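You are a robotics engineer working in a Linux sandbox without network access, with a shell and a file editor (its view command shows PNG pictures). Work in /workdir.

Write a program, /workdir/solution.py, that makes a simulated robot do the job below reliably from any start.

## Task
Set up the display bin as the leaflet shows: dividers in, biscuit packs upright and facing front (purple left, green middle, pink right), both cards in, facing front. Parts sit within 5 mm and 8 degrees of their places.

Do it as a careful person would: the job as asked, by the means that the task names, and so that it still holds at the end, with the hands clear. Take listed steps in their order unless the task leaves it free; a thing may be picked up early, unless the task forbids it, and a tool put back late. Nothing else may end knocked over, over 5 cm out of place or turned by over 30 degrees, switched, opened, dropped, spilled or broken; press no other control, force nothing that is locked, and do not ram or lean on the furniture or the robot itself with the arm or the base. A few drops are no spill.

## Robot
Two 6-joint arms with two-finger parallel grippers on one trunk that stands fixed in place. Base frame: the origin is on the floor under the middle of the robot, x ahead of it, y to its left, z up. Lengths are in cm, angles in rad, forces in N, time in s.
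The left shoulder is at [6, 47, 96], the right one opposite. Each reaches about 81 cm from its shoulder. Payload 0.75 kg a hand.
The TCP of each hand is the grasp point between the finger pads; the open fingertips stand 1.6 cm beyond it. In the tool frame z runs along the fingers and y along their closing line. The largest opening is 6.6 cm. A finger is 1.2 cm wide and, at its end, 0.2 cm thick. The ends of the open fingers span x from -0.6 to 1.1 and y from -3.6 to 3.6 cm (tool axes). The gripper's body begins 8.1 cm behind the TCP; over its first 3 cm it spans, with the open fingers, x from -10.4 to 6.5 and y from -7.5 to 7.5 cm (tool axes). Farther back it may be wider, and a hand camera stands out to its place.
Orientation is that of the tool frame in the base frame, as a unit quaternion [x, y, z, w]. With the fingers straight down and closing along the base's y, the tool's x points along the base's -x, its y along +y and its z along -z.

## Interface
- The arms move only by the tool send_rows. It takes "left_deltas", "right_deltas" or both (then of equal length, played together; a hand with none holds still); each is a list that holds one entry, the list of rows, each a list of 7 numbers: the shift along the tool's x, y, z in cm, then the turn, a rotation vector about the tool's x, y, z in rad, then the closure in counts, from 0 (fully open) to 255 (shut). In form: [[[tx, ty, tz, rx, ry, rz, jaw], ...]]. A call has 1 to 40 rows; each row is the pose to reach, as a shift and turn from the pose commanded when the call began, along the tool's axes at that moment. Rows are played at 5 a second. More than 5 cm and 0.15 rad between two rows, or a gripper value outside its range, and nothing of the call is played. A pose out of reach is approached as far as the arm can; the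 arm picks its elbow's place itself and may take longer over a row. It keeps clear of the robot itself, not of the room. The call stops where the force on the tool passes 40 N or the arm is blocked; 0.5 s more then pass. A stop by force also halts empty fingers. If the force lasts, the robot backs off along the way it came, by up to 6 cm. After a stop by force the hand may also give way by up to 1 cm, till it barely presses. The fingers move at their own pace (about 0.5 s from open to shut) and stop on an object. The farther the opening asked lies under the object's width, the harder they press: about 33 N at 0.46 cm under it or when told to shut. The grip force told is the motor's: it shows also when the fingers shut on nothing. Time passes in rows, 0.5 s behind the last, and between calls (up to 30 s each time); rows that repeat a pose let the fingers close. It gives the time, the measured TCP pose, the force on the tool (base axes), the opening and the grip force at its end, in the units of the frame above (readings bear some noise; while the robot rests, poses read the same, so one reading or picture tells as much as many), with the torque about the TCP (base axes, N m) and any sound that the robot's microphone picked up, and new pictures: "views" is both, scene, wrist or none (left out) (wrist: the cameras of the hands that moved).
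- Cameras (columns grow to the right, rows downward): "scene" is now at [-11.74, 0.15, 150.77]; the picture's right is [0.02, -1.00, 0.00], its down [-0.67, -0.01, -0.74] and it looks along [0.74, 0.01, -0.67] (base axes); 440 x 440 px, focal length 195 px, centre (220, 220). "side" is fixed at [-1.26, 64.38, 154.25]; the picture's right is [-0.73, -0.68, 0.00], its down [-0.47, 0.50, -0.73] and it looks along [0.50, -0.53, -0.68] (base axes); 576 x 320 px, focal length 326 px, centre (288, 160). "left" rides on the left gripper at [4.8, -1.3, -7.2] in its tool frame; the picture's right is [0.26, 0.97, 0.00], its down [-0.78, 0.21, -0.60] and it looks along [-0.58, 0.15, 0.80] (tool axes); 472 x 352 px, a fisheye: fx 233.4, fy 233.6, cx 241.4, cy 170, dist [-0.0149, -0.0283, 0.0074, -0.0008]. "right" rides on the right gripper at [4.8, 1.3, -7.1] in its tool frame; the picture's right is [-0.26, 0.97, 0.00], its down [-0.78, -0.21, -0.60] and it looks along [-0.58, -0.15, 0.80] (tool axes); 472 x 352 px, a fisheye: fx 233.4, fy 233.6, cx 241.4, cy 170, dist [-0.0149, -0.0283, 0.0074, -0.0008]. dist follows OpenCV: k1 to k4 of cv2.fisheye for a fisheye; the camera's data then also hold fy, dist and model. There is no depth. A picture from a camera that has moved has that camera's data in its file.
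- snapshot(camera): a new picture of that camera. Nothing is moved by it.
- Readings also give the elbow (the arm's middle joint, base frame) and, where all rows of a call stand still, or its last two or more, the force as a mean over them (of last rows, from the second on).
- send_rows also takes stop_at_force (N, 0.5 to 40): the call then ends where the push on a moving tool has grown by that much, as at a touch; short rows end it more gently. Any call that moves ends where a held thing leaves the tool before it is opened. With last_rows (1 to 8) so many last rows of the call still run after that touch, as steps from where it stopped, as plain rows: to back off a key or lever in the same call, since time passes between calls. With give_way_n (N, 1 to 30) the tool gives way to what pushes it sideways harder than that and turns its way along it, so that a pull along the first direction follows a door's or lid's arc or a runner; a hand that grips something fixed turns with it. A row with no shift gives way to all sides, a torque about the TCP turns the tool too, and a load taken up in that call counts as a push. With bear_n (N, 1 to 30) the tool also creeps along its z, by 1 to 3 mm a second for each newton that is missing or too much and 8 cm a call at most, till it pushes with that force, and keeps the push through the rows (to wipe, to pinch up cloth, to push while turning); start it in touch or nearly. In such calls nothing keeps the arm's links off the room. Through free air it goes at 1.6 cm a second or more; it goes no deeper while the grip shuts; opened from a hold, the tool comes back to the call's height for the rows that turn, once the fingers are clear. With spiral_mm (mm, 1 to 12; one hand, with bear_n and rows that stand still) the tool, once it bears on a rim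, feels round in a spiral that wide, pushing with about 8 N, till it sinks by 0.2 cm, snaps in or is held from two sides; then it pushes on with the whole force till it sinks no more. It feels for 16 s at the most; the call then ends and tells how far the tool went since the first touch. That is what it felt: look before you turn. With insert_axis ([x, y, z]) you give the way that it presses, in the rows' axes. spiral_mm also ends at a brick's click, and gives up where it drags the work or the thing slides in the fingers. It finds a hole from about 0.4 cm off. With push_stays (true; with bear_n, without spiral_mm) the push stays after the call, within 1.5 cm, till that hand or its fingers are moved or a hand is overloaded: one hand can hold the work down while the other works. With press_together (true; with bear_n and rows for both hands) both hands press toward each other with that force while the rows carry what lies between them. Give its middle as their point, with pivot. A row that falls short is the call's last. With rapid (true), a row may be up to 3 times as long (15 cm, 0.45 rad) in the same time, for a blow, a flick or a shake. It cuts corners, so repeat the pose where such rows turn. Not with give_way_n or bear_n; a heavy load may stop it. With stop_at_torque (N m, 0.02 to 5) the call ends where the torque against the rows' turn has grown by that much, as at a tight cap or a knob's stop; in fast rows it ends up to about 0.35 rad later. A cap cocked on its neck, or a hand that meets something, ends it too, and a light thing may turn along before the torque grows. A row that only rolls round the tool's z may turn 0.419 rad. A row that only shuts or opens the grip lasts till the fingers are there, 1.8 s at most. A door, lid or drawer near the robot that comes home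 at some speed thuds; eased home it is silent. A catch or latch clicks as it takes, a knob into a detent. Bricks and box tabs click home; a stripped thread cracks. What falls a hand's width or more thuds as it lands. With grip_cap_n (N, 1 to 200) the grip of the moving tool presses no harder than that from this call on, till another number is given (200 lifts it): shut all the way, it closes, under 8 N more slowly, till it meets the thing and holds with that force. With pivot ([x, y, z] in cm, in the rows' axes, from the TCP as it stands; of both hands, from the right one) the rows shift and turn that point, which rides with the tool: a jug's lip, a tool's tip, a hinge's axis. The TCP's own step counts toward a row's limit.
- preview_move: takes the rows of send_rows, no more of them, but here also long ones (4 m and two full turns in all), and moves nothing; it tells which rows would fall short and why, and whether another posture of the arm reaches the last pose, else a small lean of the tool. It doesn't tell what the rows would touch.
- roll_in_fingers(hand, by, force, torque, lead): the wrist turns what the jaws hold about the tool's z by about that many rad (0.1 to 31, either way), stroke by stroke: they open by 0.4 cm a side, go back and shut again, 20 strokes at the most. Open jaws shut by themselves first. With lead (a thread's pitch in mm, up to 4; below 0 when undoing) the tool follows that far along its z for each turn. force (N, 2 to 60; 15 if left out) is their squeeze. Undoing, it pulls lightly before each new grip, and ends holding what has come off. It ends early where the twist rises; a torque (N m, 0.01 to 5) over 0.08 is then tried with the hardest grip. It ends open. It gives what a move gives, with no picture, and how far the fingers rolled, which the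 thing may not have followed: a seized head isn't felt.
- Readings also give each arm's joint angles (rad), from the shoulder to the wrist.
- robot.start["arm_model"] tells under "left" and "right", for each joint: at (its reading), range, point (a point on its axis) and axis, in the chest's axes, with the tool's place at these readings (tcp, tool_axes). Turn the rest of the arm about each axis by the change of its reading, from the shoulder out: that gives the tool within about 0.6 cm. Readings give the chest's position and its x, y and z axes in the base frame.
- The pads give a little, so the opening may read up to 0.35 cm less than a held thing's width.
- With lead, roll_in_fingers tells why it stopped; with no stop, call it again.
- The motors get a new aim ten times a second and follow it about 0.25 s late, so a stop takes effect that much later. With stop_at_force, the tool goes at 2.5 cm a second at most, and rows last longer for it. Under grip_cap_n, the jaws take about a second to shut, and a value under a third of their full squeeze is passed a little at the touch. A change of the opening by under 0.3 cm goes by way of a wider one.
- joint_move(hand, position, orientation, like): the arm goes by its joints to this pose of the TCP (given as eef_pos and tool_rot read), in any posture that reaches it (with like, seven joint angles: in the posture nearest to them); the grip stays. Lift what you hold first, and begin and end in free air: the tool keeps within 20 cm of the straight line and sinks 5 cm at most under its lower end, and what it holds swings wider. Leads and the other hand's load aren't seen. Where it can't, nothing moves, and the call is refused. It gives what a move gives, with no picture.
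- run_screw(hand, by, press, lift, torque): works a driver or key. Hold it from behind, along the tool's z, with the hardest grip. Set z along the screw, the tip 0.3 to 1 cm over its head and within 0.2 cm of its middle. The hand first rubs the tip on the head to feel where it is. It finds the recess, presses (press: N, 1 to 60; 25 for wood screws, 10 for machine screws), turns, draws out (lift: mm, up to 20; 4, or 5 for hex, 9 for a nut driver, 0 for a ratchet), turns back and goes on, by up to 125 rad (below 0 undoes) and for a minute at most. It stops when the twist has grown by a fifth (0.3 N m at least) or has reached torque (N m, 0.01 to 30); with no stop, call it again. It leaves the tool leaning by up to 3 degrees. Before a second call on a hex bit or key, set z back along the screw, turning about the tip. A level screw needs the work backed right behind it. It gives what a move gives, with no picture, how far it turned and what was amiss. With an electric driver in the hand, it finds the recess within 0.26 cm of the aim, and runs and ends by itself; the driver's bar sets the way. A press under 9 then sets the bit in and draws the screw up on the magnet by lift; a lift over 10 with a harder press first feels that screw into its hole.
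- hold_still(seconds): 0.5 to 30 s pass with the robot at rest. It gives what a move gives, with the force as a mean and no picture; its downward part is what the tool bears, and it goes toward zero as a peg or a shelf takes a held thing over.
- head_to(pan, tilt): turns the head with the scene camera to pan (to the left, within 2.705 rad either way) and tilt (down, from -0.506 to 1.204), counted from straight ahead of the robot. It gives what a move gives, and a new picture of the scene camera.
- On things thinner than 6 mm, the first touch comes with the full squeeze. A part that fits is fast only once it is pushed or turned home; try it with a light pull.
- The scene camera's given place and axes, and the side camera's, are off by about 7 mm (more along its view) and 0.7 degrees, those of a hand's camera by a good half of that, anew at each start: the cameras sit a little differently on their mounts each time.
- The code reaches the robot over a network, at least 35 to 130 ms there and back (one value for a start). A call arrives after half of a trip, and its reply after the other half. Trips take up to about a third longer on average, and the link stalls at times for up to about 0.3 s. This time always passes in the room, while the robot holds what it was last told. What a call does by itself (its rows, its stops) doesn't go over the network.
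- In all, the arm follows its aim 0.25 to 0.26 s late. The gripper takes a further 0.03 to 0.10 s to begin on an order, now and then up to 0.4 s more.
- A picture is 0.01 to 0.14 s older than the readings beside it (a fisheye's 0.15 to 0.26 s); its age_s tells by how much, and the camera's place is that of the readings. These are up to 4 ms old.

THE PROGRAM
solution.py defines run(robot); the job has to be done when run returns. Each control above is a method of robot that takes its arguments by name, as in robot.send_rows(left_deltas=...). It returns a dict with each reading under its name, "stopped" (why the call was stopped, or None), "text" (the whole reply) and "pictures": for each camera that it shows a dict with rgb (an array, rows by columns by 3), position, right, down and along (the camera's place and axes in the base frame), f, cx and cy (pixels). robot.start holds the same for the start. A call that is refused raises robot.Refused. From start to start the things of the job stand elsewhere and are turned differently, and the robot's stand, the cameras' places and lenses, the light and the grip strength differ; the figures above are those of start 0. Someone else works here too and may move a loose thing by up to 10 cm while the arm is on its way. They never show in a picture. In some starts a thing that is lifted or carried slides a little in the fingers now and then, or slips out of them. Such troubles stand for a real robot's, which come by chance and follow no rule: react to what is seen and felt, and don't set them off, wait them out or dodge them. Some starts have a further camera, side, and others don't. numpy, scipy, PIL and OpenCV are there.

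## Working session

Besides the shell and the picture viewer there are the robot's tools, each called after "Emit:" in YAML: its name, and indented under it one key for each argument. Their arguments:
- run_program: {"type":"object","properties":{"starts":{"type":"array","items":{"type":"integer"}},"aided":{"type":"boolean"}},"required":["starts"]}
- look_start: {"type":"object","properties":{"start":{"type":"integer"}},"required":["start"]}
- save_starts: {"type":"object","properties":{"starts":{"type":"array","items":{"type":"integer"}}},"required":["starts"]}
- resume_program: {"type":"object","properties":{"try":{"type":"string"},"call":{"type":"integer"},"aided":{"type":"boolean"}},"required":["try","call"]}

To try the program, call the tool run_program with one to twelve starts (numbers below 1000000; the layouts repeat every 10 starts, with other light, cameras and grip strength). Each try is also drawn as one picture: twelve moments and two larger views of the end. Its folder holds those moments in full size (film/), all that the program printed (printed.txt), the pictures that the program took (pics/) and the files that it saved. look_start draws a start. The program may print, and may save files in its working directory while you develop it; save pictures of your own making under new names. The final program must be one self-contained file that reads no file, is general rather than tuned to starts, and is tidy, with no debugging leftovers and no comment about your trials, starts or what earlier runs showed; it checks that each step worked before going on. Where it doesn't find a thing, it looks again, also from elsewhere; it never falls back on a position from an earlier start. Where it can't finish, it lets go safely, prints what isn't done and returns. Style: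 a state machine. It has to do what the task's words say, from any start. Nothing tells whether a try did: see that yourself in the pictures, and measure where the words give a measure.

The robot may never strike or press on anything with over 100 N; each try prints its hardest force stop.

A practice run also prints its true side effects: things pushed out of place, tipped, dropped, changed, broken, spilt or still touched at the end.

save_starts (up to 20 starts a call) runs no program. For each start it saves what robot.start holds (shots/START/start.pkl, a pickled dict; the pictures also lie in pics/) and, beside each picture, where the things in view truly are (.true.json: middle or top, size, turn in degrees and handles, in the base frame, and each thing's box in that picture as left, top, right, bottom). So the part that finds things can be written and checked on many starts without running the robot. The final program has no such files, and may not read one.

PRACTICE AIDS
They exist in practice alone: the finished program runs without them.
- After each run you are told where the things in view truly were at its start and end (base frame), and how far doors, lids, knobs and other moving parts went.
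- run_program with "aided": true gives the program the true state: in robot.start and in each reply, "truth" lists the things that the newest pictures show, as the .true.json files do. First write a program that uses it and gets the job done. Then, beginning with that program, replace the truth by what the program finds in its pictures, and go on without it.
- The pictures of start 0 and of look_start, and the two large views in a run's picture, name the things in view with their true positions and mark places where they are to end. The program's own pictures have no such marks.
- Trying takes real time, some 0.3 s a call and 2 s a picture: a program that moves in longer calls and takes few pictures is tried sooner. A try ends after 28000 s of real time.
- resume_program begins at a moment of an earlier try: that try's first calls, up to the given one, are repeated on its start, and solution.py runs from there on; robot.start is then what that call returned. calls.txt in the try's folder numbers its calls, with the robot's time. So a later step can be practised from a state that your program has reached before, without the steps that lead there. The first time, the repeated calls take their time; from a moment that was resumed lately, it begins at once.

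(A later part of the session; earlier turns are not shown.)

Emit:
run_program:
  starts: [44,45,46,47,48,49,50,51,52,53,54,55]

```text
start 44: the program ran to its end; ended at 1771 s after 995 calls; force stops 0; side effects: none; picture: runs/048_start44/film.png
truly, at the start (base frame, cm): bin divider middle [66.1, -37.5, 77.6], turned -84.0 degrees; bin divider middle [69.1, -37.2, 77.6], turned -84.0 degrees; price ticket middle [63.0, -37.8, 77.0], turned -84.0 degrees; header card middle [72.1, -36.9, 78.2], turned -84.0 degrees; blueberry biscuit pack middle [52.4, -44.6, 75.0], turned -85.0 degrees; blueberry biscuit pack middle [39.2, 21.8, 75.0], turned -110.0 degrees; blueberry biscuit pack middle [67.2, 32.6, 75.0], turned -95.0 degrees; blueberry biscuit pack middle [33.9, -30.1, 75.0], turned -103.0 degrees; blueberry biscuit pack middle [51.6, 20.8, 75.0], turned -107.0 degrees; matcha biscuit pack middle [48.1, -32.5, 75.0], turned -99.0 degrees; matcha biscuit pack middle [55.2, 34.0, 75.0], turned -81.0 degrees; matcha biscuit pack middle [40.7, -42.3, 75.0], turned -84.0 degrees; matcha biscuit pack middle [54.3, 44.1, 75.0], turned -76.0 degrees; matcha biscuit pack middle [77.6, 35.0, 75.0], turned -115.0 degrees; strawberry biscuit pack middle [46.7, 33.0, 75.0], turned -81.0 degrees; strawberry biscuit pack middle [33.4, -13.3, 75.0], turned -99.0 degrees
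truly, at the end (base frame, cm): bin divider middle [50.5, 5.1, 77.5], turned -177.0 degrees; bin divider middle [50.8, -3.5, 77.5], turned -178.0 degrees; price ticket middle [40.8, 0.5, 77.1], turned -88.0 degrees; header card middle [61.0, 1.2, 82.7], turned -88.0 degrees; blueberry biscuit pack middle [53.7, 9.4, 77.2], turned -88.0 degrees; blueberry biscuit pack middle [47.3, 8.9, 77.2], turned -88.0 degrees; blueberry biscuit pack middle [44.1, 8.8, 77.2], turned -88.0 degrees; blueberry biscuit pack middle [56.9, 9.4, 77.2], turned -88.0 degrees; blueberry biscuit pack middle [50.5, 9.3, 77.2], turned -88.0 degrees; matcha biscuit pack middle [47.4, 0.7, 77.3], turned -88.0 degrees; matcha biscuit pack middle [53.8, 0.8, 77.3], turned -87.0 degrees; matcha biscuit pack middle [50.5, 0.7, 77.3], turned -87.0 degrees; matcha biscuit pack middle [57.0, 1.0, 77.3], turned -88.0 degrees; matcha biscuit pack middle [44.1, 0.6, 77.3], turned -88.0 degrees; strawberry biscuit pack middle [51.3, -7.5, 77.2], turned -88.0 degrees; strawberry biscuit pack middle [44.9, -8.0, 77.2], turned -88.0 degrees
push from [67.03 32.58] -94 expect [66.9  31.78] -65
push from [77.46 35.04] -115 expect [78.34 36.32] -174
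calls 995 pictures 173 robot time 1771.4 real 1688 cpu 164

start 45: the program ran to its end; ended at 2212 s after 1217 calls; force stops 0; side effects: none; picture: runs/048_start45/film.png
truly, at the start (base frame, cm): bin divider middle [65.7, -36.3, 77.6], turned -98.0 degrees; bin divider middle [68.7, -36.7, 77.6], turned -98.0 degrees; price ticket middle [62.6, -35.9, 77.0], turned -98.0 degrees; header card middle [71.7, -37.1, 78.2], turned -98.0 degrees; blueberry biscuit pack middle [66.0, -53.1, 75.0], turned 118.0 degrees; blueberry biscuit pack middle [35.5, 9.8, 75.0], turned -62.0 degrees; blueberry biscuit pack middle [63.5, 28.0, 75.0], turned -92.0 degrees; blueberry biscuit pack middle [32.7, -31.2, 75.0], turned -129.0 degrees; blueberry biscuit pack middle [45.7, 15.6, 75.0], turned -75.0 degrees; matcha biscuit pack middle [51.7, -36.8, 75.0], turned -76.0 degrees; matcha biscuit pack middle [55.5, 21.0, 75.0], turned -94.0 degrees; matcha biscuit pack middle [53.3, -53.9, 75.0], turned -56.0 degrees; matcha biscuit pack middle [52.4, 34.7, 75.0], turned -81.0 degrees; matcha biscuit pack middle [64.6, 41.6, 75.0], turned -96.0 degrees; strawberry biscuit pack middle [43.3, 28.7, 75.0], turned -92.0 degrees; strawberry biscuit pack middle [45.6, -25.3, 75.0], turned -90.0 degrees
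truly, at the end (base frame, cm): bin divider middle [49.6, 0.1, 77.5], turned -178.0 degrees; bin divider middle [49.9, -8.4, 77.5], turned -178.0 degrees; price ticket middle [40.1, -4.5, 77.1], turned -88.0 degrees; header card middle [60.1, -3.8, 82.7], turned -88.0 degrees; blueberry biscuit pack middle [43.3, 3.9, 77.2], turned -88.0 degrees; blueberry biscuit pack middle [46.4, 4.2, 77.2], turned -88.0 degrees; blueberry biscuit pack middle [56.0, 4.6, 77.2], turned -88.0 degrees; blueberry biscuit pack middle [49.7, 4.2, 77.2], turned -88.0 degrees; blueberry biscuit pack middle [52.8, 4.4, 77.2], turned -88.0 degrees; matcha biscuit pack middle [46.5, -4.3, 77.3], turned -88.0 degrees; matcha biscuit pack middle [56.1, -3.9, 77.3], turned -88.0 degrees; matcha biscuit pack middle [49.7, -4.1, 77.3], turned -88.0 degrees; matcha biscuit pack middle [52.9, -4.1, 77.3], turned -88.0 degrees; matcha biscuit pack middle [43.3, -4.4, 77.3], turned -88.0 degrees; strawberry biscuit pack middle [56.7, -12.3, 77.2], turned -88.0 degrees; strawberry biscuit pack middle [47.2, -13.0, 77.2], turned -88.0 degrees
left divider, shift_pack: the left fingers shut to 0.00 cm, not to 5.80
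left divider, shift_pack: a pack is not where it was
push from [25.73 12.52] -57 expect [25.35 13.23] -28
purple pack 3, hand_over: the right hand was stopped on its way
push from [ 69.53 -54.76] -97 expect [ 69.91 -52.73] -145
green pack 4, hand_over: the left hand was stopped on its way
pink pack 3, take_pack: the right hand was stopped
push from [66.11 15.36] -105 expect [64.72 15.44] -42
push from [65.85 15.07] -87 expect [65.82 14.26] -58
calls 1217 pictures 199 robot time 2212.2 real 2136 cpu 204

start 46: the program ran to its end; ended at 1817 s after 1037 calls; force stops 0; side effects: none; picture: runs/048_start46/film.png
truly, at the start (base frame, cm): bin divider middle [71.3, -37.5, 77.6], turned -59.0 degrees; bin divider middle [73.9, -35.9, 77.6], turned -59.0 degrees; price ticket middle [68.6, -39.1, 77.0], turned -59.0 degrees; header card middle [76.5, -34.4, 78.2], turned -59.0 degrees; blueberry biscuit pack middle [54.0, -44.3, 75.0], turned -78.0 degrees; blueberry biscuit pack middle [44.9, 21.5, 75.0], turned -110.0 degrees; blueberry biscuit pack middle [62.3, 31.1, 75.0], turned -98.0 degrees; blueberry biscuit pack middle [39.5, -31.9, 75.0], turned -131.0 degrees; blueberry biscuit pack middle [54.8, 20.1, 75.0], turned -90.0 degrees; matcha biscuit pack middle [52.6, -33.8, 75.0], turned -87.0 degrees; matcha biscuit pack middle [52.8, 32.7, 75.0], turned -98.0 degrees; matcha biscuit pack middle [39.2, -44.3, 75.0], turned -51.0 degrees; matcha biscuit pack middle [57.0, 44.7, 75.0], turned -91.0 degrees; matcha biscuit pack middle [73.8, 34.4, 75.0], turned -97.0 degrees; strawberry biscuit pack middle [43.9, 32.3, 75.0], turned -107.0 degrees; strawberry biscuit pack middle [45.6, -19.8, 75.0], turned -75.0 degrees
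truly, at the end (base frame, cm): bin divider middle [51.4, 3.3, 77.5], turned 178.0 degrees; bin divider middle [51.1, -5.3, 77.5], turned 178.0 degrees; price ticket middle [41.4, -0.7, 77.1], turned -92.0 degrees; header card middle [61.6, -1.4, 82.7], turned -92.0 degrees; blueberry biscuit pack middle [58.2, 7.5, 77.2], turned -92.0 degrees; blueberry biscuit pack middle [55.0, 7.3, 77.2], turned -92.0 degrees; blueberry biscuit pack middle [51.8, 7.5, 77.2], turned -92.0 degrees; blueberry biscuit pack middle [45.4, 7.5, 77.2], turned -92.0 degrees; blueberry biscuit pack middle [48.6, 7.4, 77.2], turned -92.0 degrees; matcha biscuit pack middle [48.0, -1.0, 77.3], turned -92.0 degrees; matcha biscuit pack middle [54.3, -1.1, 77.3], turned -92.0 degrees; matcha biscuit pack middle [51.2, -0.8, 77.3], turned -92.0 degrees; matcha biscuit pack middle [57.6, -1.1, 77.3], turned -92.0 degrees; matcha biscuit pack middle [44.8, -0.9, 77.3], turned -92.0 degrees; strawberry biscuit pack middle [54.4, -9.8, 77.2], turned -92.0 degrees; strawberry biscuit pack middle [51.2, -9.4, 77.2], turned -92.0 degrees
purple pack 3, take_pack: the left fingers shut to 0.00 cm, not to 5.80
purple pack 3, take_pack: a pack is not where it was
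push from [73.65 34.86] -97 expect [74.42 36.59] -171
push from [65.27 21.43] -96 expect [65.11 20.64] -66
calls 1037 pictures 177 robot time 1816.8 real 1740 cpu 166

start 47: the program ran to its end; ended at 2124 s after 1155 calls; force stops 0; side effects: none; picture: runs/048_start47/film.png
truly, at the start (base frame, cm): bin divider middle [75.6, -31.4, 77.6], turned -121.0 degrees; bin divider middle [78.2, -33.0, 77.6], turned -121.0 degrees; price ticket middle [72.9, -29.8, 77.0], turned -121.0 degrees; header card middle [80.8, -34.6, 78.2], turned -121.0 degrees; blueberry biscuit pack middle [57.6, -46.6, 75.0], turned -60.0 degrees; blueberry biscuit pack middle [38.3, 21.2, 75.0], turned -90.0 degrees; blueberry biscuit pack middle [72.2, 33.8, 75.0], turned -78.0 degrees; blueberry biscuit pack middle [34.7, -31.8, 75.0], turned -119.0 degrees; blueberry biscuit pack middle [48.3, 21.2, 75.0], turned -106.0 degrees; matcha biscuit pack middle [56.9, -33.7, 75.0], turned 81.0 degrees; matcha biscuit pack middle [55.4, 33.2, 75.0], turned -56.0 degrees; matcha biscuit pack middle [39.4, -44.5, 75.0], turned -102.0 degrees; matcha biscuit pack middle [55.0, 45.0, 75.0], turned -91.0 degrees; matcha biscuit pack middle [68.2, 45.7, 75.0], turned -115.0 degrees; strawberry biscuit pack middle [34.9, 32.4, 75.0], turned -73.0 degrees; strawberry biscuit pack middle [32.0, -15.1, 75.0], turned -87.0 degrees
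truly, at the end (base frame, cm): bin divider middle [50.9, 3.7, 77.5], turned 177.0 degrees; bin divider middle [50.4, -4.9, 77.5], turned 177.0 degrees; price ticket middle [40.9, 0.0, 77.1], turned -93.0 degrees; header card middle [61.0, -1.2, 82.7], turned -93.0 degrees; blueberry biscuit pack middle [57.7, 7.6, 77.2], turned -93.0 degrees; blueberry biscuit pack middle [54.5, 7.9, 77.2], turned -93.0 degrees; blueberry biscuit pack middle [44.9, 8.2, 77.2], turned -93.0 degrees; blueberry biscuit pack middle [48.1, 7.9, 77.2], turned -93.0 degrees; blueberry biscuit pack middle [51.3, 7.7, 77.2], turned -93.0 degrees; matcha biscuit pack middle [47.3, -0.3, 77.3], turned -93.0 degrees; matcha biscuit pack middle [56.9, -0.9, 77.3], turned -93.0 degrees; matcha biscuit pack middle [50.5, -0.5, 77.3], turned -93.0 degrees; matcha biscuit pack middle [53.7, -0.9, 77.3], turned -93.0 degrees; matcha biscuit pack middle [44.1, -0.4, 77.3], turned -93.0 degrees; strawberry biscuit pack middle [47.2, -8.9, 77.2], turned -93.0 degrees; strawberry biscuit pack middle [50.4, -9.2, 77.2], turned -93.0 degrees
purple pack 3, take_pack: the left fingers shut to 0.00 cm, not to 5.80
purple pack 3, take_pack: a pack is not where it was
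push from [71.2  34.25] -77 expect [71.31 33.45] -47
push from [71.82 33.76] -54 expect [71.99 33.39] -39
calls 1155 pictures 193 robot time 2124.2 real 2003 cpu 198

start 48: the program ran to its end; ended at 1795 s after 1017 calls; force stops 0; side effects: none; picture: runs/048_start48/film.png
truly, at the start (base frame, cm): bin divider middle [73.3, -34.9, 77.6], turned -109.0 degrees; bin divider middle [76.1, -35.8, 77.6], turned -109.0 degrees; price ticket middle [70.3, -33.8, 77.0], turned -109.0 degrees; header card middle [79.0, -36.8, 78.2], turned -109.0 degrees; blueberry biscuit pack middle [57.7, -44.2, 75.0], turned -152.0 degrees; blueberry biscuit pack middle [35.5, 17.1, 75.0], turned -83.0 degrees; blueberry biscuit pack middle [62.3, 32.4, 75.0], turned -92.0 degrees; blueberry biscuit pack middle [33.6, -23.4, 75.0], turned -62.0 degrees; blueberry biscuit pack middle [46.0, 20.7, 75.0], turned -70.0 degrees; matcha biscuit pack middle [47.4, -33.0, 75.0], turned -59.0 degrees; matcha biscuit pack middle [54.3, 33.2, 75.0], turned -86.0 degrees; matcha biscuit pack middle [36.6, -40.5, 75.0], turned -59.0 degrees; matcha biscuit pack middle [54.7, 48.6, 75.0], turned -113.0 degrees; matcha biscuit pack middle [76.8, 39.5, 75.0], turned -103.0 degrees; strawberry biscuit pack middle [40.9, 33.3, 75.0], turned -112.0 degrees; strawberry biscuit pack middle [45.3, -21.6, 75.0], turned -77.0 degrees
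truly, at the end (base frame, cm): bin divider middle [51.1, 4.4, 77.5], turned -178.0 degrees; bin divider middle [51.4, -4.2, 77.5], turned -178.0 degrees; price ticket middle [41.4, -0.2, 77.1], turned -88.0 degrees; header card middle [61.6, 0.3, 82.7], turned -88.0 degrees; blueberry biscuit pack middle [54.3, 8.9, 77.3], turned -88.0 degrees; blueberry biscuit pack middle [44.9, 8.1, 77.2], turned -88.0 degrees; blueberry biscuit pack middle [51.2, 8.4, 77.2], turned -88.0 degrees; blueberry biscuit pack middle [57.6, 8.8, 77.3], turned -88.0 degrees; blueberry biscuit pack middle [48.1, 8.4, 77.2], turned -88.0 degrees; matcha biscuit pack middle [51.2, -0.2, 77.3], turned -88.0 degrees; matcha biscuit pack middle [54.4, 0.1, 77.3], turned -88.0 degrees; matcha biscuit pack middle [47.9, 0.2, 77.3], turned -88.0 degrees; matcha biscuit pack middle [57.5, 0.3, 77.3], turned -88.0 degrees; matcha biscuit pack middle [44.7, -0.4, 77.3], turned -88.0 degrees; strawberry biscuit pack middle [54.9, -8.6, 77.2], turned -88.0 degrees; strawberry biscuit pack middle [51.7, -8.5, 77.2], turned -88.0 degrees
push from [77.3  39.21] -103 expect [77.33 37.03] -35
push from [64.39 21.42] -97 expect [64.05 21.55] -82
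calls 1017 pictures 174 robot time 1794.8 real 1664 cpu 162

start 49: the program ran to its end; ended at 1925 s after 1058 calls; force stops 0; side effects: none; picture: runs/048_start49/film.png
truly, at the start (base frame, cm): bin divider middle [67.0, -41.1, 77.6], turned -75.0 degrees; bin divider middle [69.9, -40.3, 77.6], turned -75.0 degrees; price ticket middle [63.9, -41.9, 77.0], turned -75.0 degrees; header card middle [72.8, -39.6, 78.2], turned -75.0 degrees; blueberry biscuit pack middle [54.7, -52.7, 75.0], turned -84.0 degrees; blueberry biscuit pack middle [37.1, 17.1, 75.0], turned -47.0 degrees; blueberry biscuit pack middle [67.3, 27.5, 75.0], turned -48.0 degrees; blueberry biscuit pack middle [35.1, -27.5, 75.0], turned -75.0 degrees; blueberry biscuit pack middle [56.0, 16.0, 75.0], turned -94.0 degrees; matcha biscuit pack middle [54.6, -38.4, 75.0], turned -67.0 degrees; matcha biscuit pack middle [57.6, 26.9, 75.0], turned -87.0 degrees; matcha biscuit pack middle [32.3, -47.0, 75.0], turned -47.0 degrees; matcha biscuit pack middle [53.2, 38.6, 75.0], turned -108.0 degrees; matcha biscuit pack middle [66.4, 43.9, 75.0], turned -80.0 degrees; strawberry biscuit pack middle [34.6, 28.3, 75.0], turned -74.0 degrees; strawberry biscuit pack middle [35.5, -14.7, 75.0], turned -119.0 degrees
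truly, at the end (base frame, cm): bin divider middle [51.3, 0.0, 77.5], turned -178.0 degrees; bin divider middle [51.6, -8.5, 77.5], turned -178.0 degrees; price ticket middle [41.7, -4.5, 77.1], turned -88.0 degrees; header card middle [61.8, -4.0, 82.7], turned -88.0 degrees; blueberry biscuit pack middle [45.0, 3.9, 77.2], turned -88.0 degrees; blueberry biscuit pack middle [48.2, 4.0, 77.2], turned -88.0 degrees; blueberry biscuit pack middle [57.8, 4.4, 77.2], turned -88.0 degrees; blueberry biscuit pack middle [51.3, 4.4, 77.2], turned -88.0 degrees; blueberry biscuit pack middle [54.6, 4.3, 77.2], turned -88.0 degrees; matcha biscuit pack middle [48.1, -4.3, 77.3], turned -88.0 degrees; matcha biscuit pack middle [57.7, -4.0, 77.3], turned -88.0 degrees; matcha biscuit pack middle [51.3, -4.4, 77.3], turned -88.0 degrees; matcha biscuit pack middle [54.5, -4.2, 77.3], turned -88.0 degrees; matcha biscuit pack middle [45.0, -4.6, 77.3], turned -88.0 degrees; strawberry biscuit pack middle [55.1, -12.7, 77.2], turned -88.0 degrees; strawberry biscuit pack middle [45.5, -12.8, 77.2], turned -88.0 degrees
push from [66.87 43.57] -81 expect [66.85 43.16] -66
push from [65.68 14.82] -106 expect [64.3  14.95] -44
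push from [65.42 14.64] -102 expect [65.48 16.2 ] -43
push from [65.22 15.17] -91 expect [65.13 14.36] -61
calls 1058 pictures 176 robot time 1924.5 real 1819 cpu 183

start 50: the program ran to its end; ended at 1954 s after 1053 calls; force stops 0; side effects: none; picture: runs/048_start50/film.png
truly, at the start (base frame, cm): bin divider middle [72.4, -35.4, 77.6], turned -90.0 degrees; bin divider middle [75.4, -35.4, 77.6], turned -90.0 degrees; price ticket middle [69.2, -35.5, 77.0], turned -90.0 degrees; header card middle [78.4, -35.4, 78.2], turned -90.0 degrees; blueberry biscuit pack middle [59.7, -44.3, 75.0], turned -117.0 degrees; blueberry biscuit pack middle [41.5, 21.9, 75.0], turned -100.0 degrees; blueberry biscuit pack middle [63.7, 31.8, 75.0], turned -56.0 degrees; blueberry biscuit pack middle [33.4, -33.4, 75.0], turned -134.0 degrees; blueberry biscuit pack middle [54.2, 20.1, 75.0], turned -110.0 degrees; matcha biscuit pack middle [46.8, -32.9, 75.0], turned -99.0 degrees; matcha biscuit pack middle [52.2, 31.8, 75.0], turned -94.0 degrees; matcha biscuit pack middle [48.6, -47.6, 75.0], turned -101.0 degrees; matcha biscuit pack middle [52.5, 48.5, 75.0], turned -94.0 degrees; matcha biscuit pack middle [77.4, 39.0, 75.0], turned -92.0 degrees; strawberry biscuit pack middle [42.9, 32.2, 75.0], turned -93.0 degrees; strawberry biscuit pack middle [41.6, -19.9, 75.0], turned -70.0 degrees
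truly, at the end (base frame, cm): bin divider middle [50.8, 4.6, 77.5], turned -178.0 degrees; bin divider middle [51.1, -4.0, 77.5], turned -178.0 degrees; price ticket middle [41.2, 0.0, 77.1], turned -88.0 degrees; header card middle [61.3, 0.6, 82.7], turned -88.0 degrees; blueberry biscuit pack middle [57.3, 9.2, 77.2], turned -88.0 degrees; blueberry biscuit pack middle [47.7, 8.5, 77.2], turned -88.0 degrees; blueberry biscuit pack middle [50.8, 8.8, 77.3], turned -88.0 degrees; blueberry biscuit pack middle [44.5, 8.6, 77.2], turned -88.0 degrees; blueberry biscuit pack middle [54.1, 8.9, 77.2], turned -88.0 degrees; matcha biscuit pack middle [51.2, 0.3, 77.2], turned -88.0 degrees; matcha biscuit pack middle [54.4, 0.4, 77.2], turned -88.0 degrees; matcha biscuit pack middle [47.6, 0.5, 77.3], turned -88.0 degrees; matcha biscuit pack middle [57.2, 0.4, 77.3], turned -88.0 degrees; matcha biscuit pack middle [44.7, -0.1, 77.3], turned -88.0 degrees; strawberry biscuit pack middle [54.7, -8.1, 77.2], turned -88.0 degrees; strawberry biscuit pack middle [51.5, -8.1, 77.2], turned -88.0 degrees
left divider, shift_pack: a pack is not where it was
push from [77.87 38.19] -93 expect [78.52 39.98] -167
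push from [78.44 39.21] -130 expect [80.29 40.12] -178
push from [64.98 19.47] -105 expect [64.69 18.71] -76
calls 1053 pictures 180 robot time 1954.2 real 1874 cpu 184

start 51: the program ran to its end; ended at 1658 s after 941 calls; force stops 0; side effects: none; picture: runs/048_start51/film.png
truly, at the start (base frame, cm): bin divider middle [67.9, -32.4, 77.6], turned -123.0 degrees; bin divider middle [70.4, -34.1, 77.6], turned -123.0 degrees; price ticket middle [65.2, -30.7, 77.0], turned -123.0 degrees; header card middle [72.9, -35.7, 78.2], turned -123.0 degrees; blueberry biscuit pack middle [55.1, -47.0, 75.0], turned -82.0 degrees; blueberry biscuit pack middle [34.3, 18.8, 75.0], turned -81.0 degrees; blueberry biscuit pack middle [71.6, 33.0, 75.0], turned -87.0 degrees; blueberry biscuit pack middle [45.0, -34.0, 75.0], turned -91.0 degrees; blueberry biscuit pack middle [47.4, 20.5, 75.0], turned -112.0 degrees; matcha biscuit pack middle [52.6, -35.3, 75.0], turned -89.0 degrees; matcha biscuit pack middle [54.2, 33.6, 75.0], turned -107.0 degrees; matcha biscuit pack middle [36.6, -45.2, 75.0], turned -77.0 degrees; matcha biscuit pack middle [52.5, 45.2, 75.0], turned -88.0 degrees; matcha biscuit pack middle [62.2, 46.1, 75.0], turned -97.0 degrees; strawberry biscuit pack middle [37.1, 31.9, 75.0], turned -68.0 degrees; strawberry biscuit pack middle [33.7, -16.0, 75.0], turned -52.0 degrees
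truly, at the end (base frame, cm): bin divider middle [50.6, 4.9, 77.5], turned -178.0 degrees; bin divider middle [50.9, -3.6, 77.5], turned -178.0 degrees; price ticket middle [41.0, 0.3, 77.1], turned -88.0 degrees; header card middle [61.1, 1.0, 82.7], turned -88.0 degrees; blueberry biscuit pack middle [57.0, 9.6, 77.2], turned -88.0 degrees; blueberry biscuit pack middle [47.5, 9.0, 77.2], turned -88.0 degrees; blueberry biscuit pack middle [44.3, 8.8, 77.2], turned -88.0 degrees; blueberry biscuit pack middle [53.8, 9.5, 77.2], turned -88.0 degrees; blueberry biscuit pack middle [50.7, 9.2, 77.2], turned -88.0 degrees; matcha biscuit pack middle [50.6, 0.7, 77.3], turned -88.0 degrees; matcha biscuit pack middle [53.8, 0.8, 77.3], turned -88.0 degrees; matcha biscuit pack middle [47.4, 0.8, 77.3], turned -88.0 degrees; matcha biscuit pack middle [44.4, 0.2, 77.3], turned -88.0 degrees; matcha biscuit pack middle [57.1, 0.8, 77.3], turned -88.0 degrees; strawberry biscuit pack middle [54.5, -7.7, 77.2], turned -88.0 degrees; strawberry biscuit pack middle [48.1, -7.8, 77.2], turned -88.0 degrees
push from [71.75 32.98] -87 expect [71.41 34.5 ] -27
green pack 4, take_pack: a pack is not where it was
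push from [64.76 19.52] -115 expect [64.35 18.01] -55
calls 941 pictures 166 robot time 1658.3 real 1519 cpu 153

start 52: the program ran to its end; ended at 1996 s after 1116 calls; force stops 0; side effects: none; picture: runs/048_start52/film.png
truly, at the start (base frame, cm): bin divider middle [74.1, -34.7, 77.6], turned -62.0 degrees; bin divider middle [76.8, -33.3, 77.6], turned -62.0 degrees; price ticket middle [71.3, -36.2, 77.0], turned -62.0 degrees; header card middle [79.5, -31.9, 78.2], turned -62.0 degrees; blueberry biscuit pack middle [55.3, -44.6, 75.0], turned -111.0 degrees; blueberry biscuit pack middle [37.5, 21.7, 75.0], turned -108.0 degrees; blueberry biscuit pack middle [70.6, 33.8, 75.0], turned -66.0 degrees; blueberry biscuit pack middle [44.4, -31.9, 75.0], turned -126.0 degrees; blueberry biscuit pack middle [54.1, 21.6, 75.0], turned -116.0 degrees; matcha biscuit pack middle [54.1, -32.3, 75.0], turned -86.0 degrees; matcha biscuit pack middle [53.1, 32.3, 75.0], turned -8.0 degrees; matcha biscuit pack middle [45.4, -47.0, 75.0], turned -69.0 degrees; matcha biscuit pack middle [53.4, 48.6, 75.0], turned -85.0 degrees; matcha biscuit pack middle [62.5, 49.3, 75.0], turned -83.0 degrees; strawberry biscuit pack middle [43.9, 31.8, 75.0], turned -84.0 degrees; strawberry biscuit pack middle [45.7, -20.1, 75.0], turned -98.0 degrees
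truly, at the end (base frame, cm): bin divider middle [50.8, 5.0, 77.5], turned -178.0 degrees; bin divider middle [51.1, -3.6, 77.5], turned -178.0 degrees; price ticket middle [41.1, 0.4, 77.1], turned -88.0 degrees; header card middle [61.3, 1.0, 82.7], turned -88.0 degrees; blueberry biscuit pack middle [57.2, 9.7, 77.2], turned -88.0 degrees; blueberry biscuit pack middle [50.8, 9.0, 77.2], turned -88.0 degrees; blueberry biscuit pack middle [44.4, 8.7, 77.2], turned -88.0 degrees; blueberry biscuit pack middle [47.6, 9.0, 77.2], turned -88.0 degrees; blueberry biscuit pack middle [54.0, 9.2, 77.2], turned -88.0 degrees; matcha biscuit pack middle [44.4, 0.5, 77.3], turned -88.0 degrees; matcha biscuit pack middle [51.2, 0.6, 77.2], turned -88.0 degrees; matcha biscuit pack middle [47.6, 0.6, 77.3], turned -88.0 degrees; matcha biscuit pack middle [57.3, 0.7, 77.3], turned -88.0 degrees; matcha biscuit pack middle [54.2, 0.7, 77.3], turned -88.0 degrees; strawberry biscuit pack middle [54.7, -7.9, 77.2], turned -88.0 degrees; strawberry biscuit pack middle [51.5, -7.9, 77.2], turned -88.0 degrees
push from [71.15 33.03] -66 expect [71.22 32.63] -51
pink pack 1, shift_pack: a pack is not where it was
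pink pack 1, shift_pack: a pack is not where it was
pink pack 1, shift_pack: a pack is not where it was
pink pack 1, shift_pack: a pack is not where it was
pink pack 1, shift_pack: a pack is not where it was
pink pack 1, shift_pack: a pack is not where it was
pink pack 1, shift_pack: a pack is not where it was
pink pack 1, shift_pack: a pack is not where it was
pink pack 1, shift_pack: a pack is not where it was
calls 1116 pictures 198 robot time 1996.4 real 1896 cpu 193

start 53: the program ran to its end; ended at 1934 s after 1108 calls; force stops 0; side effects: none; picture: runs/048_start53/film.png
truly, at the start (base frame, cm): bin divider middle [65.7, -35.1, 77.6], turned -104.0 degrees; bin divider middle [68.6, -35.8, 77.6], turned -104.0 degrees; price ticket middle [62.6, -34.3, 77.0], turned -104.0 degrees; header card middle [71.6, -36.5, 78.2], turned -104.0 degrees; blueberry biscuit pack middle [54.8, -45.8, 75.0], turned -89.0 degrees; blueberry biscuit pack middle [31.1, 15.7, 75.0], turned -81.0 degrees; blueberry biscuit pack middle [74.1, 31.6, 75.0], turned -93.0 degrees; blueberry biscuit pack middle [38.5, -31.9, 75.0], turned -97.0 degrees; blueberry biscuit pack middle [55.4, 20.8, 75.0], turned -108.0 degrees; matcha biscuit pack middle [52.4, -32.7, 75.0], turned -69.0 degrees; matcha biscuit pack middle [55.2, 31.2, 75.0], turned -78.0 degrees; matcha biscuit pack middle [45.1, -44.3, 75.0], turned -86.0 degrees; matcha biscuit pack middle [53.3, 46.3, 75.0], turned -94.0 degrees; matcha biscuit pack middle [61.9, 42.2, 75.0], turned -93.0 degrees; strawberry biscuit pack middle [42.4, 25.3, 75.0], turned -2.0 degrees; strawberry biscuit pack middle [41.2, -21.2, 75.0], turned -117.0 degrees
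truly, at the end (base frame, cm): bin divider middle [50.8, 4.8, 77.5], turned -177.0 degrees; bin divider middle [51.2, -3.8, 77.5], turned -178.0 degrees; price ticket middle [41.3, 0.2, 77.1], turned -88.0 degrees; header card middle [61.1, 1.0, 82.7], turned -88.0 degrees; blueberry biscuit pack middle [54.1, 9.3, 77.2], turned -88.0 degrees; blueberry biscuit pack middle [50.9, 9.0, 77.2], turned -88.0 degrees; blueberry biscuit pack middle [44.5, 8.6, 77.2], turned -88.0 degrees; blueberry biscuit pack middle [56.9, 9.3, 77.3], turned -88.0 degrees; blueberry biscuit pack middle [47.7, 8.8, 77.2], turned -88.0 degrees; matcha biscuit pack middle [47.7, 0.2, 77.3], turned -87.0 degrees; matcha biscuit pack middle [54.1, 0.4, 77.3], turned -88.0 degrees; matcha biscuit pack middle [44.5, 0.3, 77.3], turned -88.0 degrees; matcha biscuit pack middle [50.9, 0.2, 77.3], turned -88.0 degrees; matcha biscuit pack middle [57.3, 0.5, 77.3], turned -88.0 degrees; strawberry biscuit pack middle [58.0, -8.0, 77.2], turned -88.0 degrees; strawberry biscuit pack middle [51.6, -7.8, 77.2], turned -88.0 degrees
purple pack 5, take_pack: the right hand was stopped
push from [73.67 31.05] -94 expect [73.83 29.5 ] -34
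push from [74.52 30.92] -52 expect [73.92 30.52] -21
purple pack 1, put_down: the left hand was stopped on its way
push from [ 61.82 -20.34] -75 expect [ 62.07 -22.11] -129
header card, insert: the header card does not come to rest over its place
header card, insert: the bin is not where it was
putting the bin back, insert: the right hand cannot reach along its way
calls 1108 pictures 191 robot time 1933.9 real 1928 cpu 175

start 54: the program ran to its end; ended at 1898 s after 1078 calls; force stops 0; side effects: none; picture: runs/048_start54/film.png
truly, at the start (base frame, cm): bin divider middle [66.1, -37.5, 77.6], turned -84.0 degrees; bin divider middle [69.1, -37.2, 77.6], turned -84.0 degrees; price ticket middle [63.0, -37.8, 77.0], turned -84.0 degrees; header card middle [72.1, -36.9, 78.2], turned -84.0 degrees; blueberry biscuit pack middle [52.4, -44.6, 75.0], turned -85.0 degrees; blueberry biscuit pack middle [39.2, 21.8, 75.0], turned -110.0 degrees; blueberry biscuit pack middle [67.2, 32.6, 75.0], turned -95.0 degrees; blueberry biscuit pack middle [33.9, -30.1, 75.0], turned -103.0 degrees; blueberry biscuit pack middle [51.6, 20.8, 75.0], turned -107.0 degrees; matcha biscuit pack middle [48.1, -32.5, 75.0], turned -99.0 degrees; matcha biscuit pack middle [55.2, 34.0, 75.0], turned -81.0 degrees; matcha biscuit pack middle [40.7, -42.3, 75.0], turned -84.0 degrees; matcha biscuit pack middle [54.3, 44.1, 75.0], turned -76.0 degrees; matcha biscuit pack middle [77.6, 35.0, 75.0], turned -115.0 degrees; strawberry biscuit pack middle [46.7, 33.0, 75.0], turned -81.0 degrees; strawberry biscuit pack middle [33.4, -13.3, 75.0], turned -99.0 degrees
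truly, at the end (base frame, cm): bin divider middle [50.6, 4.8, 77.5], turned -178.0 degrees; bin divider middle [50.9, -3.8, 77.5], turned -178.0 degrees; price ticket middle [41.1, 0.1, 77.1], turned -88.0 degrees; header card middle [61.2, 0.9, 82.7], turned -88.0 degrees; blueberry biscuit pack middle [53.9, 9.1, 77.2], turned -88.0 degrees; blueberry biscuit pack middle [47.5, 8.6, 77.2], turned -88.0 degrees; blueberry biscuit pack middle [44.3, 8.6, 77.2], turned -88.0 degrees; blueberry biscuit pack middle [57.1, 9.1, 77.2], turned -88.0 degrees; blueberry biscuit pack middle [50.7, 8.8, 77.2], turned -88.0 degrees; matcha biscuit pack middle [53.9, 0.5, 77.3], turned -88.0 degrees; matcha biscuit pack middle [57.0, 0.7, 77.3], turned -88.0 degrees; matcha biscuit pack middle [50.7, 0.4, 77.3], turned -88.0 degrees; matcha biscuit pack middle [47.5, 0.4, 77.3], turned -88.0 degrees; matcha biscuit pack middle [44.3, 0.4, 77.3], turned -88.0 degrees; strawberry biscuit pack middle [51.4, -8.0, 77.2], turned -88.0 degrees; strawberry biscuit pack middle [45.0, -8.2, 77.2], turned -88.0 degrees
push from [67.02 32.56] -94 expect [66.89 31.76] -65
green pack 5, hand_over: the left hand was stopped on its way
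push from [77.47 34.99] -115 expect [78.36 36.27] -174
price ticket, insert: the price ticket has slid too far in the fingers
calls 1078 pictures 179 robot time 1898.0 real 1783 cpu 167

start 55: the program ran to its end; ended at 1838 s after 1010 calls; force stops 0; side effects: none; picture: runs/048_start55/film.png
truly, at the start (base frame, cm): bin divider middle [65.7, -36.3, 77.6], turned -98.0 degrees; bin divider middle [68.7, -36.7, 77.6], turned -98.0 degrees; price ticket middle [62.6, -35.9, 77.0], turned -98.0 degrees; header card middle [71.7, -37.1, 78.2], turned -98.0 degrees; blueberry biscuit pack middle [66.0, -53.1, 75.0], turned 118.0 degrees; blueberry biscuit pack middle [35.5, 9.8, 75.0], turned -62.0 degrees; blueberry biscuit pack middle [63.5, 28.0, 75.0], turned -92.0 degrees; blueberry biscuit pack middle [32.7, -31.2, 75.0], turned -129.0 degrees; blueberry biscuit pack middle [45.7, 15.6, 75.0], turned -75.0 degrees; matcha biscuit pack middle [51.7, -36.8, 75.0], turned -76.0 degrees; matcha biscuit pack middle [55.5, 21.0, 75.0], turned -94.0 degrees; matcha biscuit pack middle [53.3, -53.9, 75.0], turned -56.0 degrees; matcha biscuit pack middle [52.4, 34.7, 75.0], turned -81.0 degrees; matcha biscuit pack middle [64.6, 41.6, 75.0], turned -96.0 degrees; strawberry biscuit pack middle [43.3, 28.7, 75.0], turned -92.0 degrees; strawberry biscuit pack middle [45.6, -25.3, 75.0], turned -90.0 degrees
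truly, at the end (base frame, cm): bin divider middle [51.5, -0.1, 77.5], turned -178.0 degrees; bin divider middle [51.8, -8.6, 77.5], turned -178.0 degrees; price ticket middle [41.9, -4.6, 77.1], turned -88.0 degrees; header card middle [62.0, -4.0, 82.7], turned -88.0 degrees; blueberry biscuit pack middle [48.4, 3.9, 77.2], turned -88.0 degrees; blueberry biscuit pack middle [51.6, 4.2, 77.2], turned -88.0 degrees; blueberry biscuit pack middle [58.0, 4.4, 77.2], turned -88.0 degrees; blueberry biscuit pack middle [45.2, 4.0, 77.2], turned -88.0 degrees; blueberry biscuit pack middle [54.8, 4.3, 77.2], turned -88.0 degrees; matcha biscuit pack middle [45.2, -4.3, 77.3], turned -88.0 degrees; matcha biscuit pack middle [57.9, -4.3, 77.3], turned -88.0 degrees; matcha biscuit pack middle [51.5, -4.3, 77.3], turned -88.0 degrees; matcha biscuit pack middle [54.8, -4.5, 77.3], turned -88.0 degrees; matcha biscuit pack middle [48.3, -4.5, 77.3], turned -88.0 degrees; strawberry biscuit pack middle [58.6, -12.7, 77.2], turned -88.0 degrees; strawberry biscuit pack middle [52.2, -12.9, 77.2], turned -88.0 degrees
push from [66.05 15.34] -105 expect [64.67 15.44] -43
calls 1010 pictures 174 robot time 1837.7 real 1738 cpu 177
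```

```bash
cd /workdir; for s in 44 45 46 47 48 49 50 51 52 53 54 55; do echo -n "$s: placed $(grep -c '^placed' runs/048_start$s/trace.txt) giveup $(grep -c 'give_up' runs/048_start$s/trace.txt) | "; done; echo; grep -n "pink pack 1, shift" -B6 -A3 runs/048_start52/trace.txt | cut -c1-150 | head -40; echo ...; grep -n "give_up" -A22 runs/048_start52/trace.txt | cut -c1-150; tail -5 runs/048_start52/trace.txt | cut -c1-250
```

```text
44: placed 19 giveup 0 | 45: placed 19 giveup 0 | 46: placed 19 giveup 0 | 47: placed 19 giveup 0 | 48: placed 19 giveup 0 | 49: placed 19 giveup 0 | 50: placed 19 giveup 0 | 51: placed 19 giveup 0 | 52: placed 18 giveup 1 | 53: placed 18 giveup 0 | 54: placed 19 giveup 0 | 55: placed 19 giveup 0 | 
295-  off [-0.73  1.1  -0.39 -0.73  1.61 -0.41]
296-  grasp 0.83/48 [-0.  -0.2 -0.1  0.  -0.   0. ] 2.05
297-placed pink pack 2 0.77/33 [-1.8 -0.1 -0.3  0.1 -1.1  0.9]
298-== 896 choose t=1625
299-== 896 take_pack t=1625
300-== 896 shift_pack t=1625
301:pink pack 1, shift_pack: a pack is not where it was
302-== 899 recover t=1631
303-== 901 choose t=1634
304-== 901 search t=1634
305-== 904 choose t=1638
306-== 904 take_pack t=1638
307-== 904 shift_pack t=1638
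308:pink pack 1, shift_pack: a pack is not where it was
309-== 907 recover t=1643
310-== 909 choose t=1646
311-== 909 search t=1646
312-== 912 choose t=1650
313-== 912 take_pack t=1650
314-== 912 shift_pack t=1650
315:pink pack 1, shift_pack: a pack is not where it was
316-== 915 recover t=1655
317-== 917 choose t=1658
318-== 917 search t=1658
319-== 920 choose t=1662
320-== 920 take_pack t=1662
321-== 920 shift_pack t=1662
322:pink pack 1, shift_pack: a pack is not where it was
323-== 923 recover t=1668
324-== 925 choose t=1671
325-== 925 search t=1671
326-== 928 choose t=1676
327-== 928 take_pack t=1676
328-== 928 shift_pack t=1676
329:pink pack 1, shift_pack: a pack is not where it was
330-== 931 recover t=1681
331-== 933 choose t=1684
332-== 933 search t=1684
333-== 936 choose t=1688
334-== 936 take_pack t=1688
...
360:== 965 give_up t=1734
361-== 965 choose t=1734
362-== 965 search t=1734
363-== 968 choose t=1739
364-== 968 take_plate t=1739
365-  rack 0.96/75 [-0.2  0.7  0.2 -0.   0.  -0.8]
366-  plate 0 0.94/55 [0.4 0.1 1.3 5.4 0.1 0. ]
367-  plate 3 0.74/63 [ 0.2 -0.1  2.8  5.9  0.2 -0. ]
368-== 978 choose t=1758
369-== 978 insert t=1758
370-  grasp 0.96/49 [ 2.5 -2.9  0.1 -0.  -0.   0.3] 0.19
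371-  grasp 0.97/47 [ 0.1  0.7  0.1 -0.  -0.  -0.3] 0.19
372-  off [ 0.53 -0.03  0.83  0.53 -0.49  0.8 ]
373-  grasp 0.96/47 [ 0.2  0.5  0.1  0.  -0.  -1.1] 0.19
374-placed price ticket 0.97/66 [ 0.   1.  -0.2 -0.6 -0.4  0.3]
375-== 1005 choose t=1806
376-== 1005 take_plate t=1806
377-  rack 0.96/85 [-0.2  0.   0.2 -0.   0.   0.1]
378-  plate 3 0.67/64 [6.4 0.8 1.8 3.5 0.  0. ]
379-== 1015 choose t=1824
380-== 1015 insert t=1824
381-  grasp 1.00/79 [-5.3  1.4  0.4 -0.1 -0.1  0.2] 0.19
382-  display 0.77/104 [-0.1 -0.4  0.5  0.1 -0.   0.4]
  table 74.15 offsets [array([-0.2,  0.3, -0.3, -1.7, -2.1, -2.2]), array([-0.6,  0.3, -0.8,  0.2,  1.8, -3. ])]
   bin [51.29  0.05] 1.7
   rack [ 73.93 -33.46] 25.2
   1 packs: pi 64.8 21.8 -87 c2
calls 1116 pictures 198 robot time 1996.4 real 1896 cpu 193
```

```bash
cd /workdir && grep -n "header card, insert: the header card does" -B26 -A60 runs/048_start53/trace.txt | cut -c1-150
```

```text
292-  grasp 1.00/49 [-1.9  0.7  0.1 -0.  -0.  -0.2] 0.22
293-  grasp 0.89/51 [ 0.5 -0.4  0.1 -0.  -0.  -0.4] 0.22
294-  off [-0.29 -0.57 -0.65 -0.3  -1.19 -0.27]
295-  display 0.85/101 [ 1.1  1.4  0.3 -0.   0.   0.6]
296-  grasp 0.93/51 [-0.1  0.9  0.1 -0.  -0.   0.3] 0.22
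297-placed price ticket 0.97/66 [-1.1  1.  -0.6 -0.5 -0.1  0.3]
298-== 941 choose t=1683
299-== 941 take_plate t=1683
300-  rack 0.98/90 [ 0.3  0.1  0.2  0.   0.  -0.1]
301-  plate 3 0.68/60 [-6.5  0.2 -0.4 -0.4  0.   0. ]
302-== 954 choose t=1702
303-== 954 insert t=1702
304-  grasp 1.00/80 [ 4.8  0.5  0.6 -0.1 -0.2 -0.2] 0.22
305-  display 0.53/226 [-0.4 -0.6  0.9 -0.   0.   0.1]
306-  grasp 1.00/72 [-0.6 -1.   0.8 -0.1 -0.1  0.3] 0.22
307-  off [-1.79  6.44 -1.82 -1.79  5.91 -1.53]
308-  display 0.56/211 [-0.2 -0.4  1.  -0.  -0.   0.1]
309-  grasp 0.99/75 [-0.2  1.3  0.3  0.1 -0.1 -0.2] 0.22
310-  off [ 0.35  3.68 -0.37  0.34  2.92  0.96]
311-  grasp 1.00/79 [ 0.5 -0.5  0.5 -0.  -0.   0.3] 0.22
312-  off [ 2.29 -4.21  2.13  2.28 -2.97  2.72]
313-  display 0.55/210 [-0.2 -0.4  0.8  0.  -0.   0.1]
314-  grasp 1.00/73 [ 0.3 -0.5  0.3  0.1 -0.1  0.7] 0.22
315-  off [ 0.92  4.99 -0.86  0.92  6.48 -1.14]
316-  grasp 1.00/75 [-0.2  1.   0.2  0.  -0.  -0.3] 0.22
317-  off [-0.39  1.37 -1.84 -0.4   0.32 -1.11]
318:header card, insert: the header card does not come to rest over its place
319-== 1013 recover t=1767
320-== 1018 choose t=1781
321-== 1018 insert t=1781
322-  grasp 1.00/78 [ 0.   0.7 -0.1  0.1  0.   0.4] 0.22
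323-  display 0.39/105 [ 0.9 -0.6  0.5 -0.  -0.   0.6]
324-header card, insert: the bin is not where it was
325-== 1031 recover t=1796
326-== 1035 choose t=1808
327-== 1035 find_bin t=1808
328-  display 0.71/151 [ 2.4  1.1  0.1 -0.1  0.   0.2]
329-== 1038 choose t=1813
330-== 1038 insert t=1813
331-  grasp 1.00/78 [ 0.  -0.1 -0.   0.   0.  -0.1] 0.22
332-  display 0.60/242 [-2.9 -1.7  0.5  0.  -0.1  0.2]
333-  grasp 1.00/82 [ 0.8 -1.3  0.4  0.1  0.2 -0.1] 0.22
334-  off [ 0.24  2.14 -0.13  0.24  1.65 -0.65]
335-putting the bin back, insert: the right hand cannot reach along its way
336-== 1060 recover t=1847
337-== 1063 choose t=1852
338-== 1063 return_bin t=1852
339-  display 0.64/259 [-0.6  0.9  0.8 -0.1 -0.   0. ]
340-  display 0.72/130 [-19.9   4.8   0.5  -0.1  -0.1   2.6]
341-  display 0.68/219 [ 8.3 -2.  -1.1 -0.2 -0.  -0. ]
342-  display 0.76/123 [-16.7   4.9   0.5  -0.2  -0.1   3.1]
343-  display 0.69/222 [ 7.6 -1.7 -1.  -0.1  0.  -0.4]
344-  display 0.77/125 [-9.2  3.6  0.4 -0.1 -0.   2.7]
345-  display 0.78/113 [-7.1  4.1  0.2 -0.  -0.   2.7]
346-== 1103 choose t=1918
347-== 1103 return_rack t=1918
348-  rack 0.98/133 [ 0.   0.   0.6  0.  -0.1 -0. ]
349-== 1106 choose t=1925
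350-== 1106 finish t=1925
351-  table 74.10 offsets [array([ 0.3, -0.2, -0.3, -2.7,  0.6,  1.6]), array([-0.9,  0. ,  0.2,  2. ,  2.5, -3.1])]
352-   bin [50.5   0.06] 2.3
353-   rack [ 64.68 -35.91] -16.7
354-   0 packs: 
355-calls 1108 pictures 191 robot time 1933.9 real 1928 cpu 175
```

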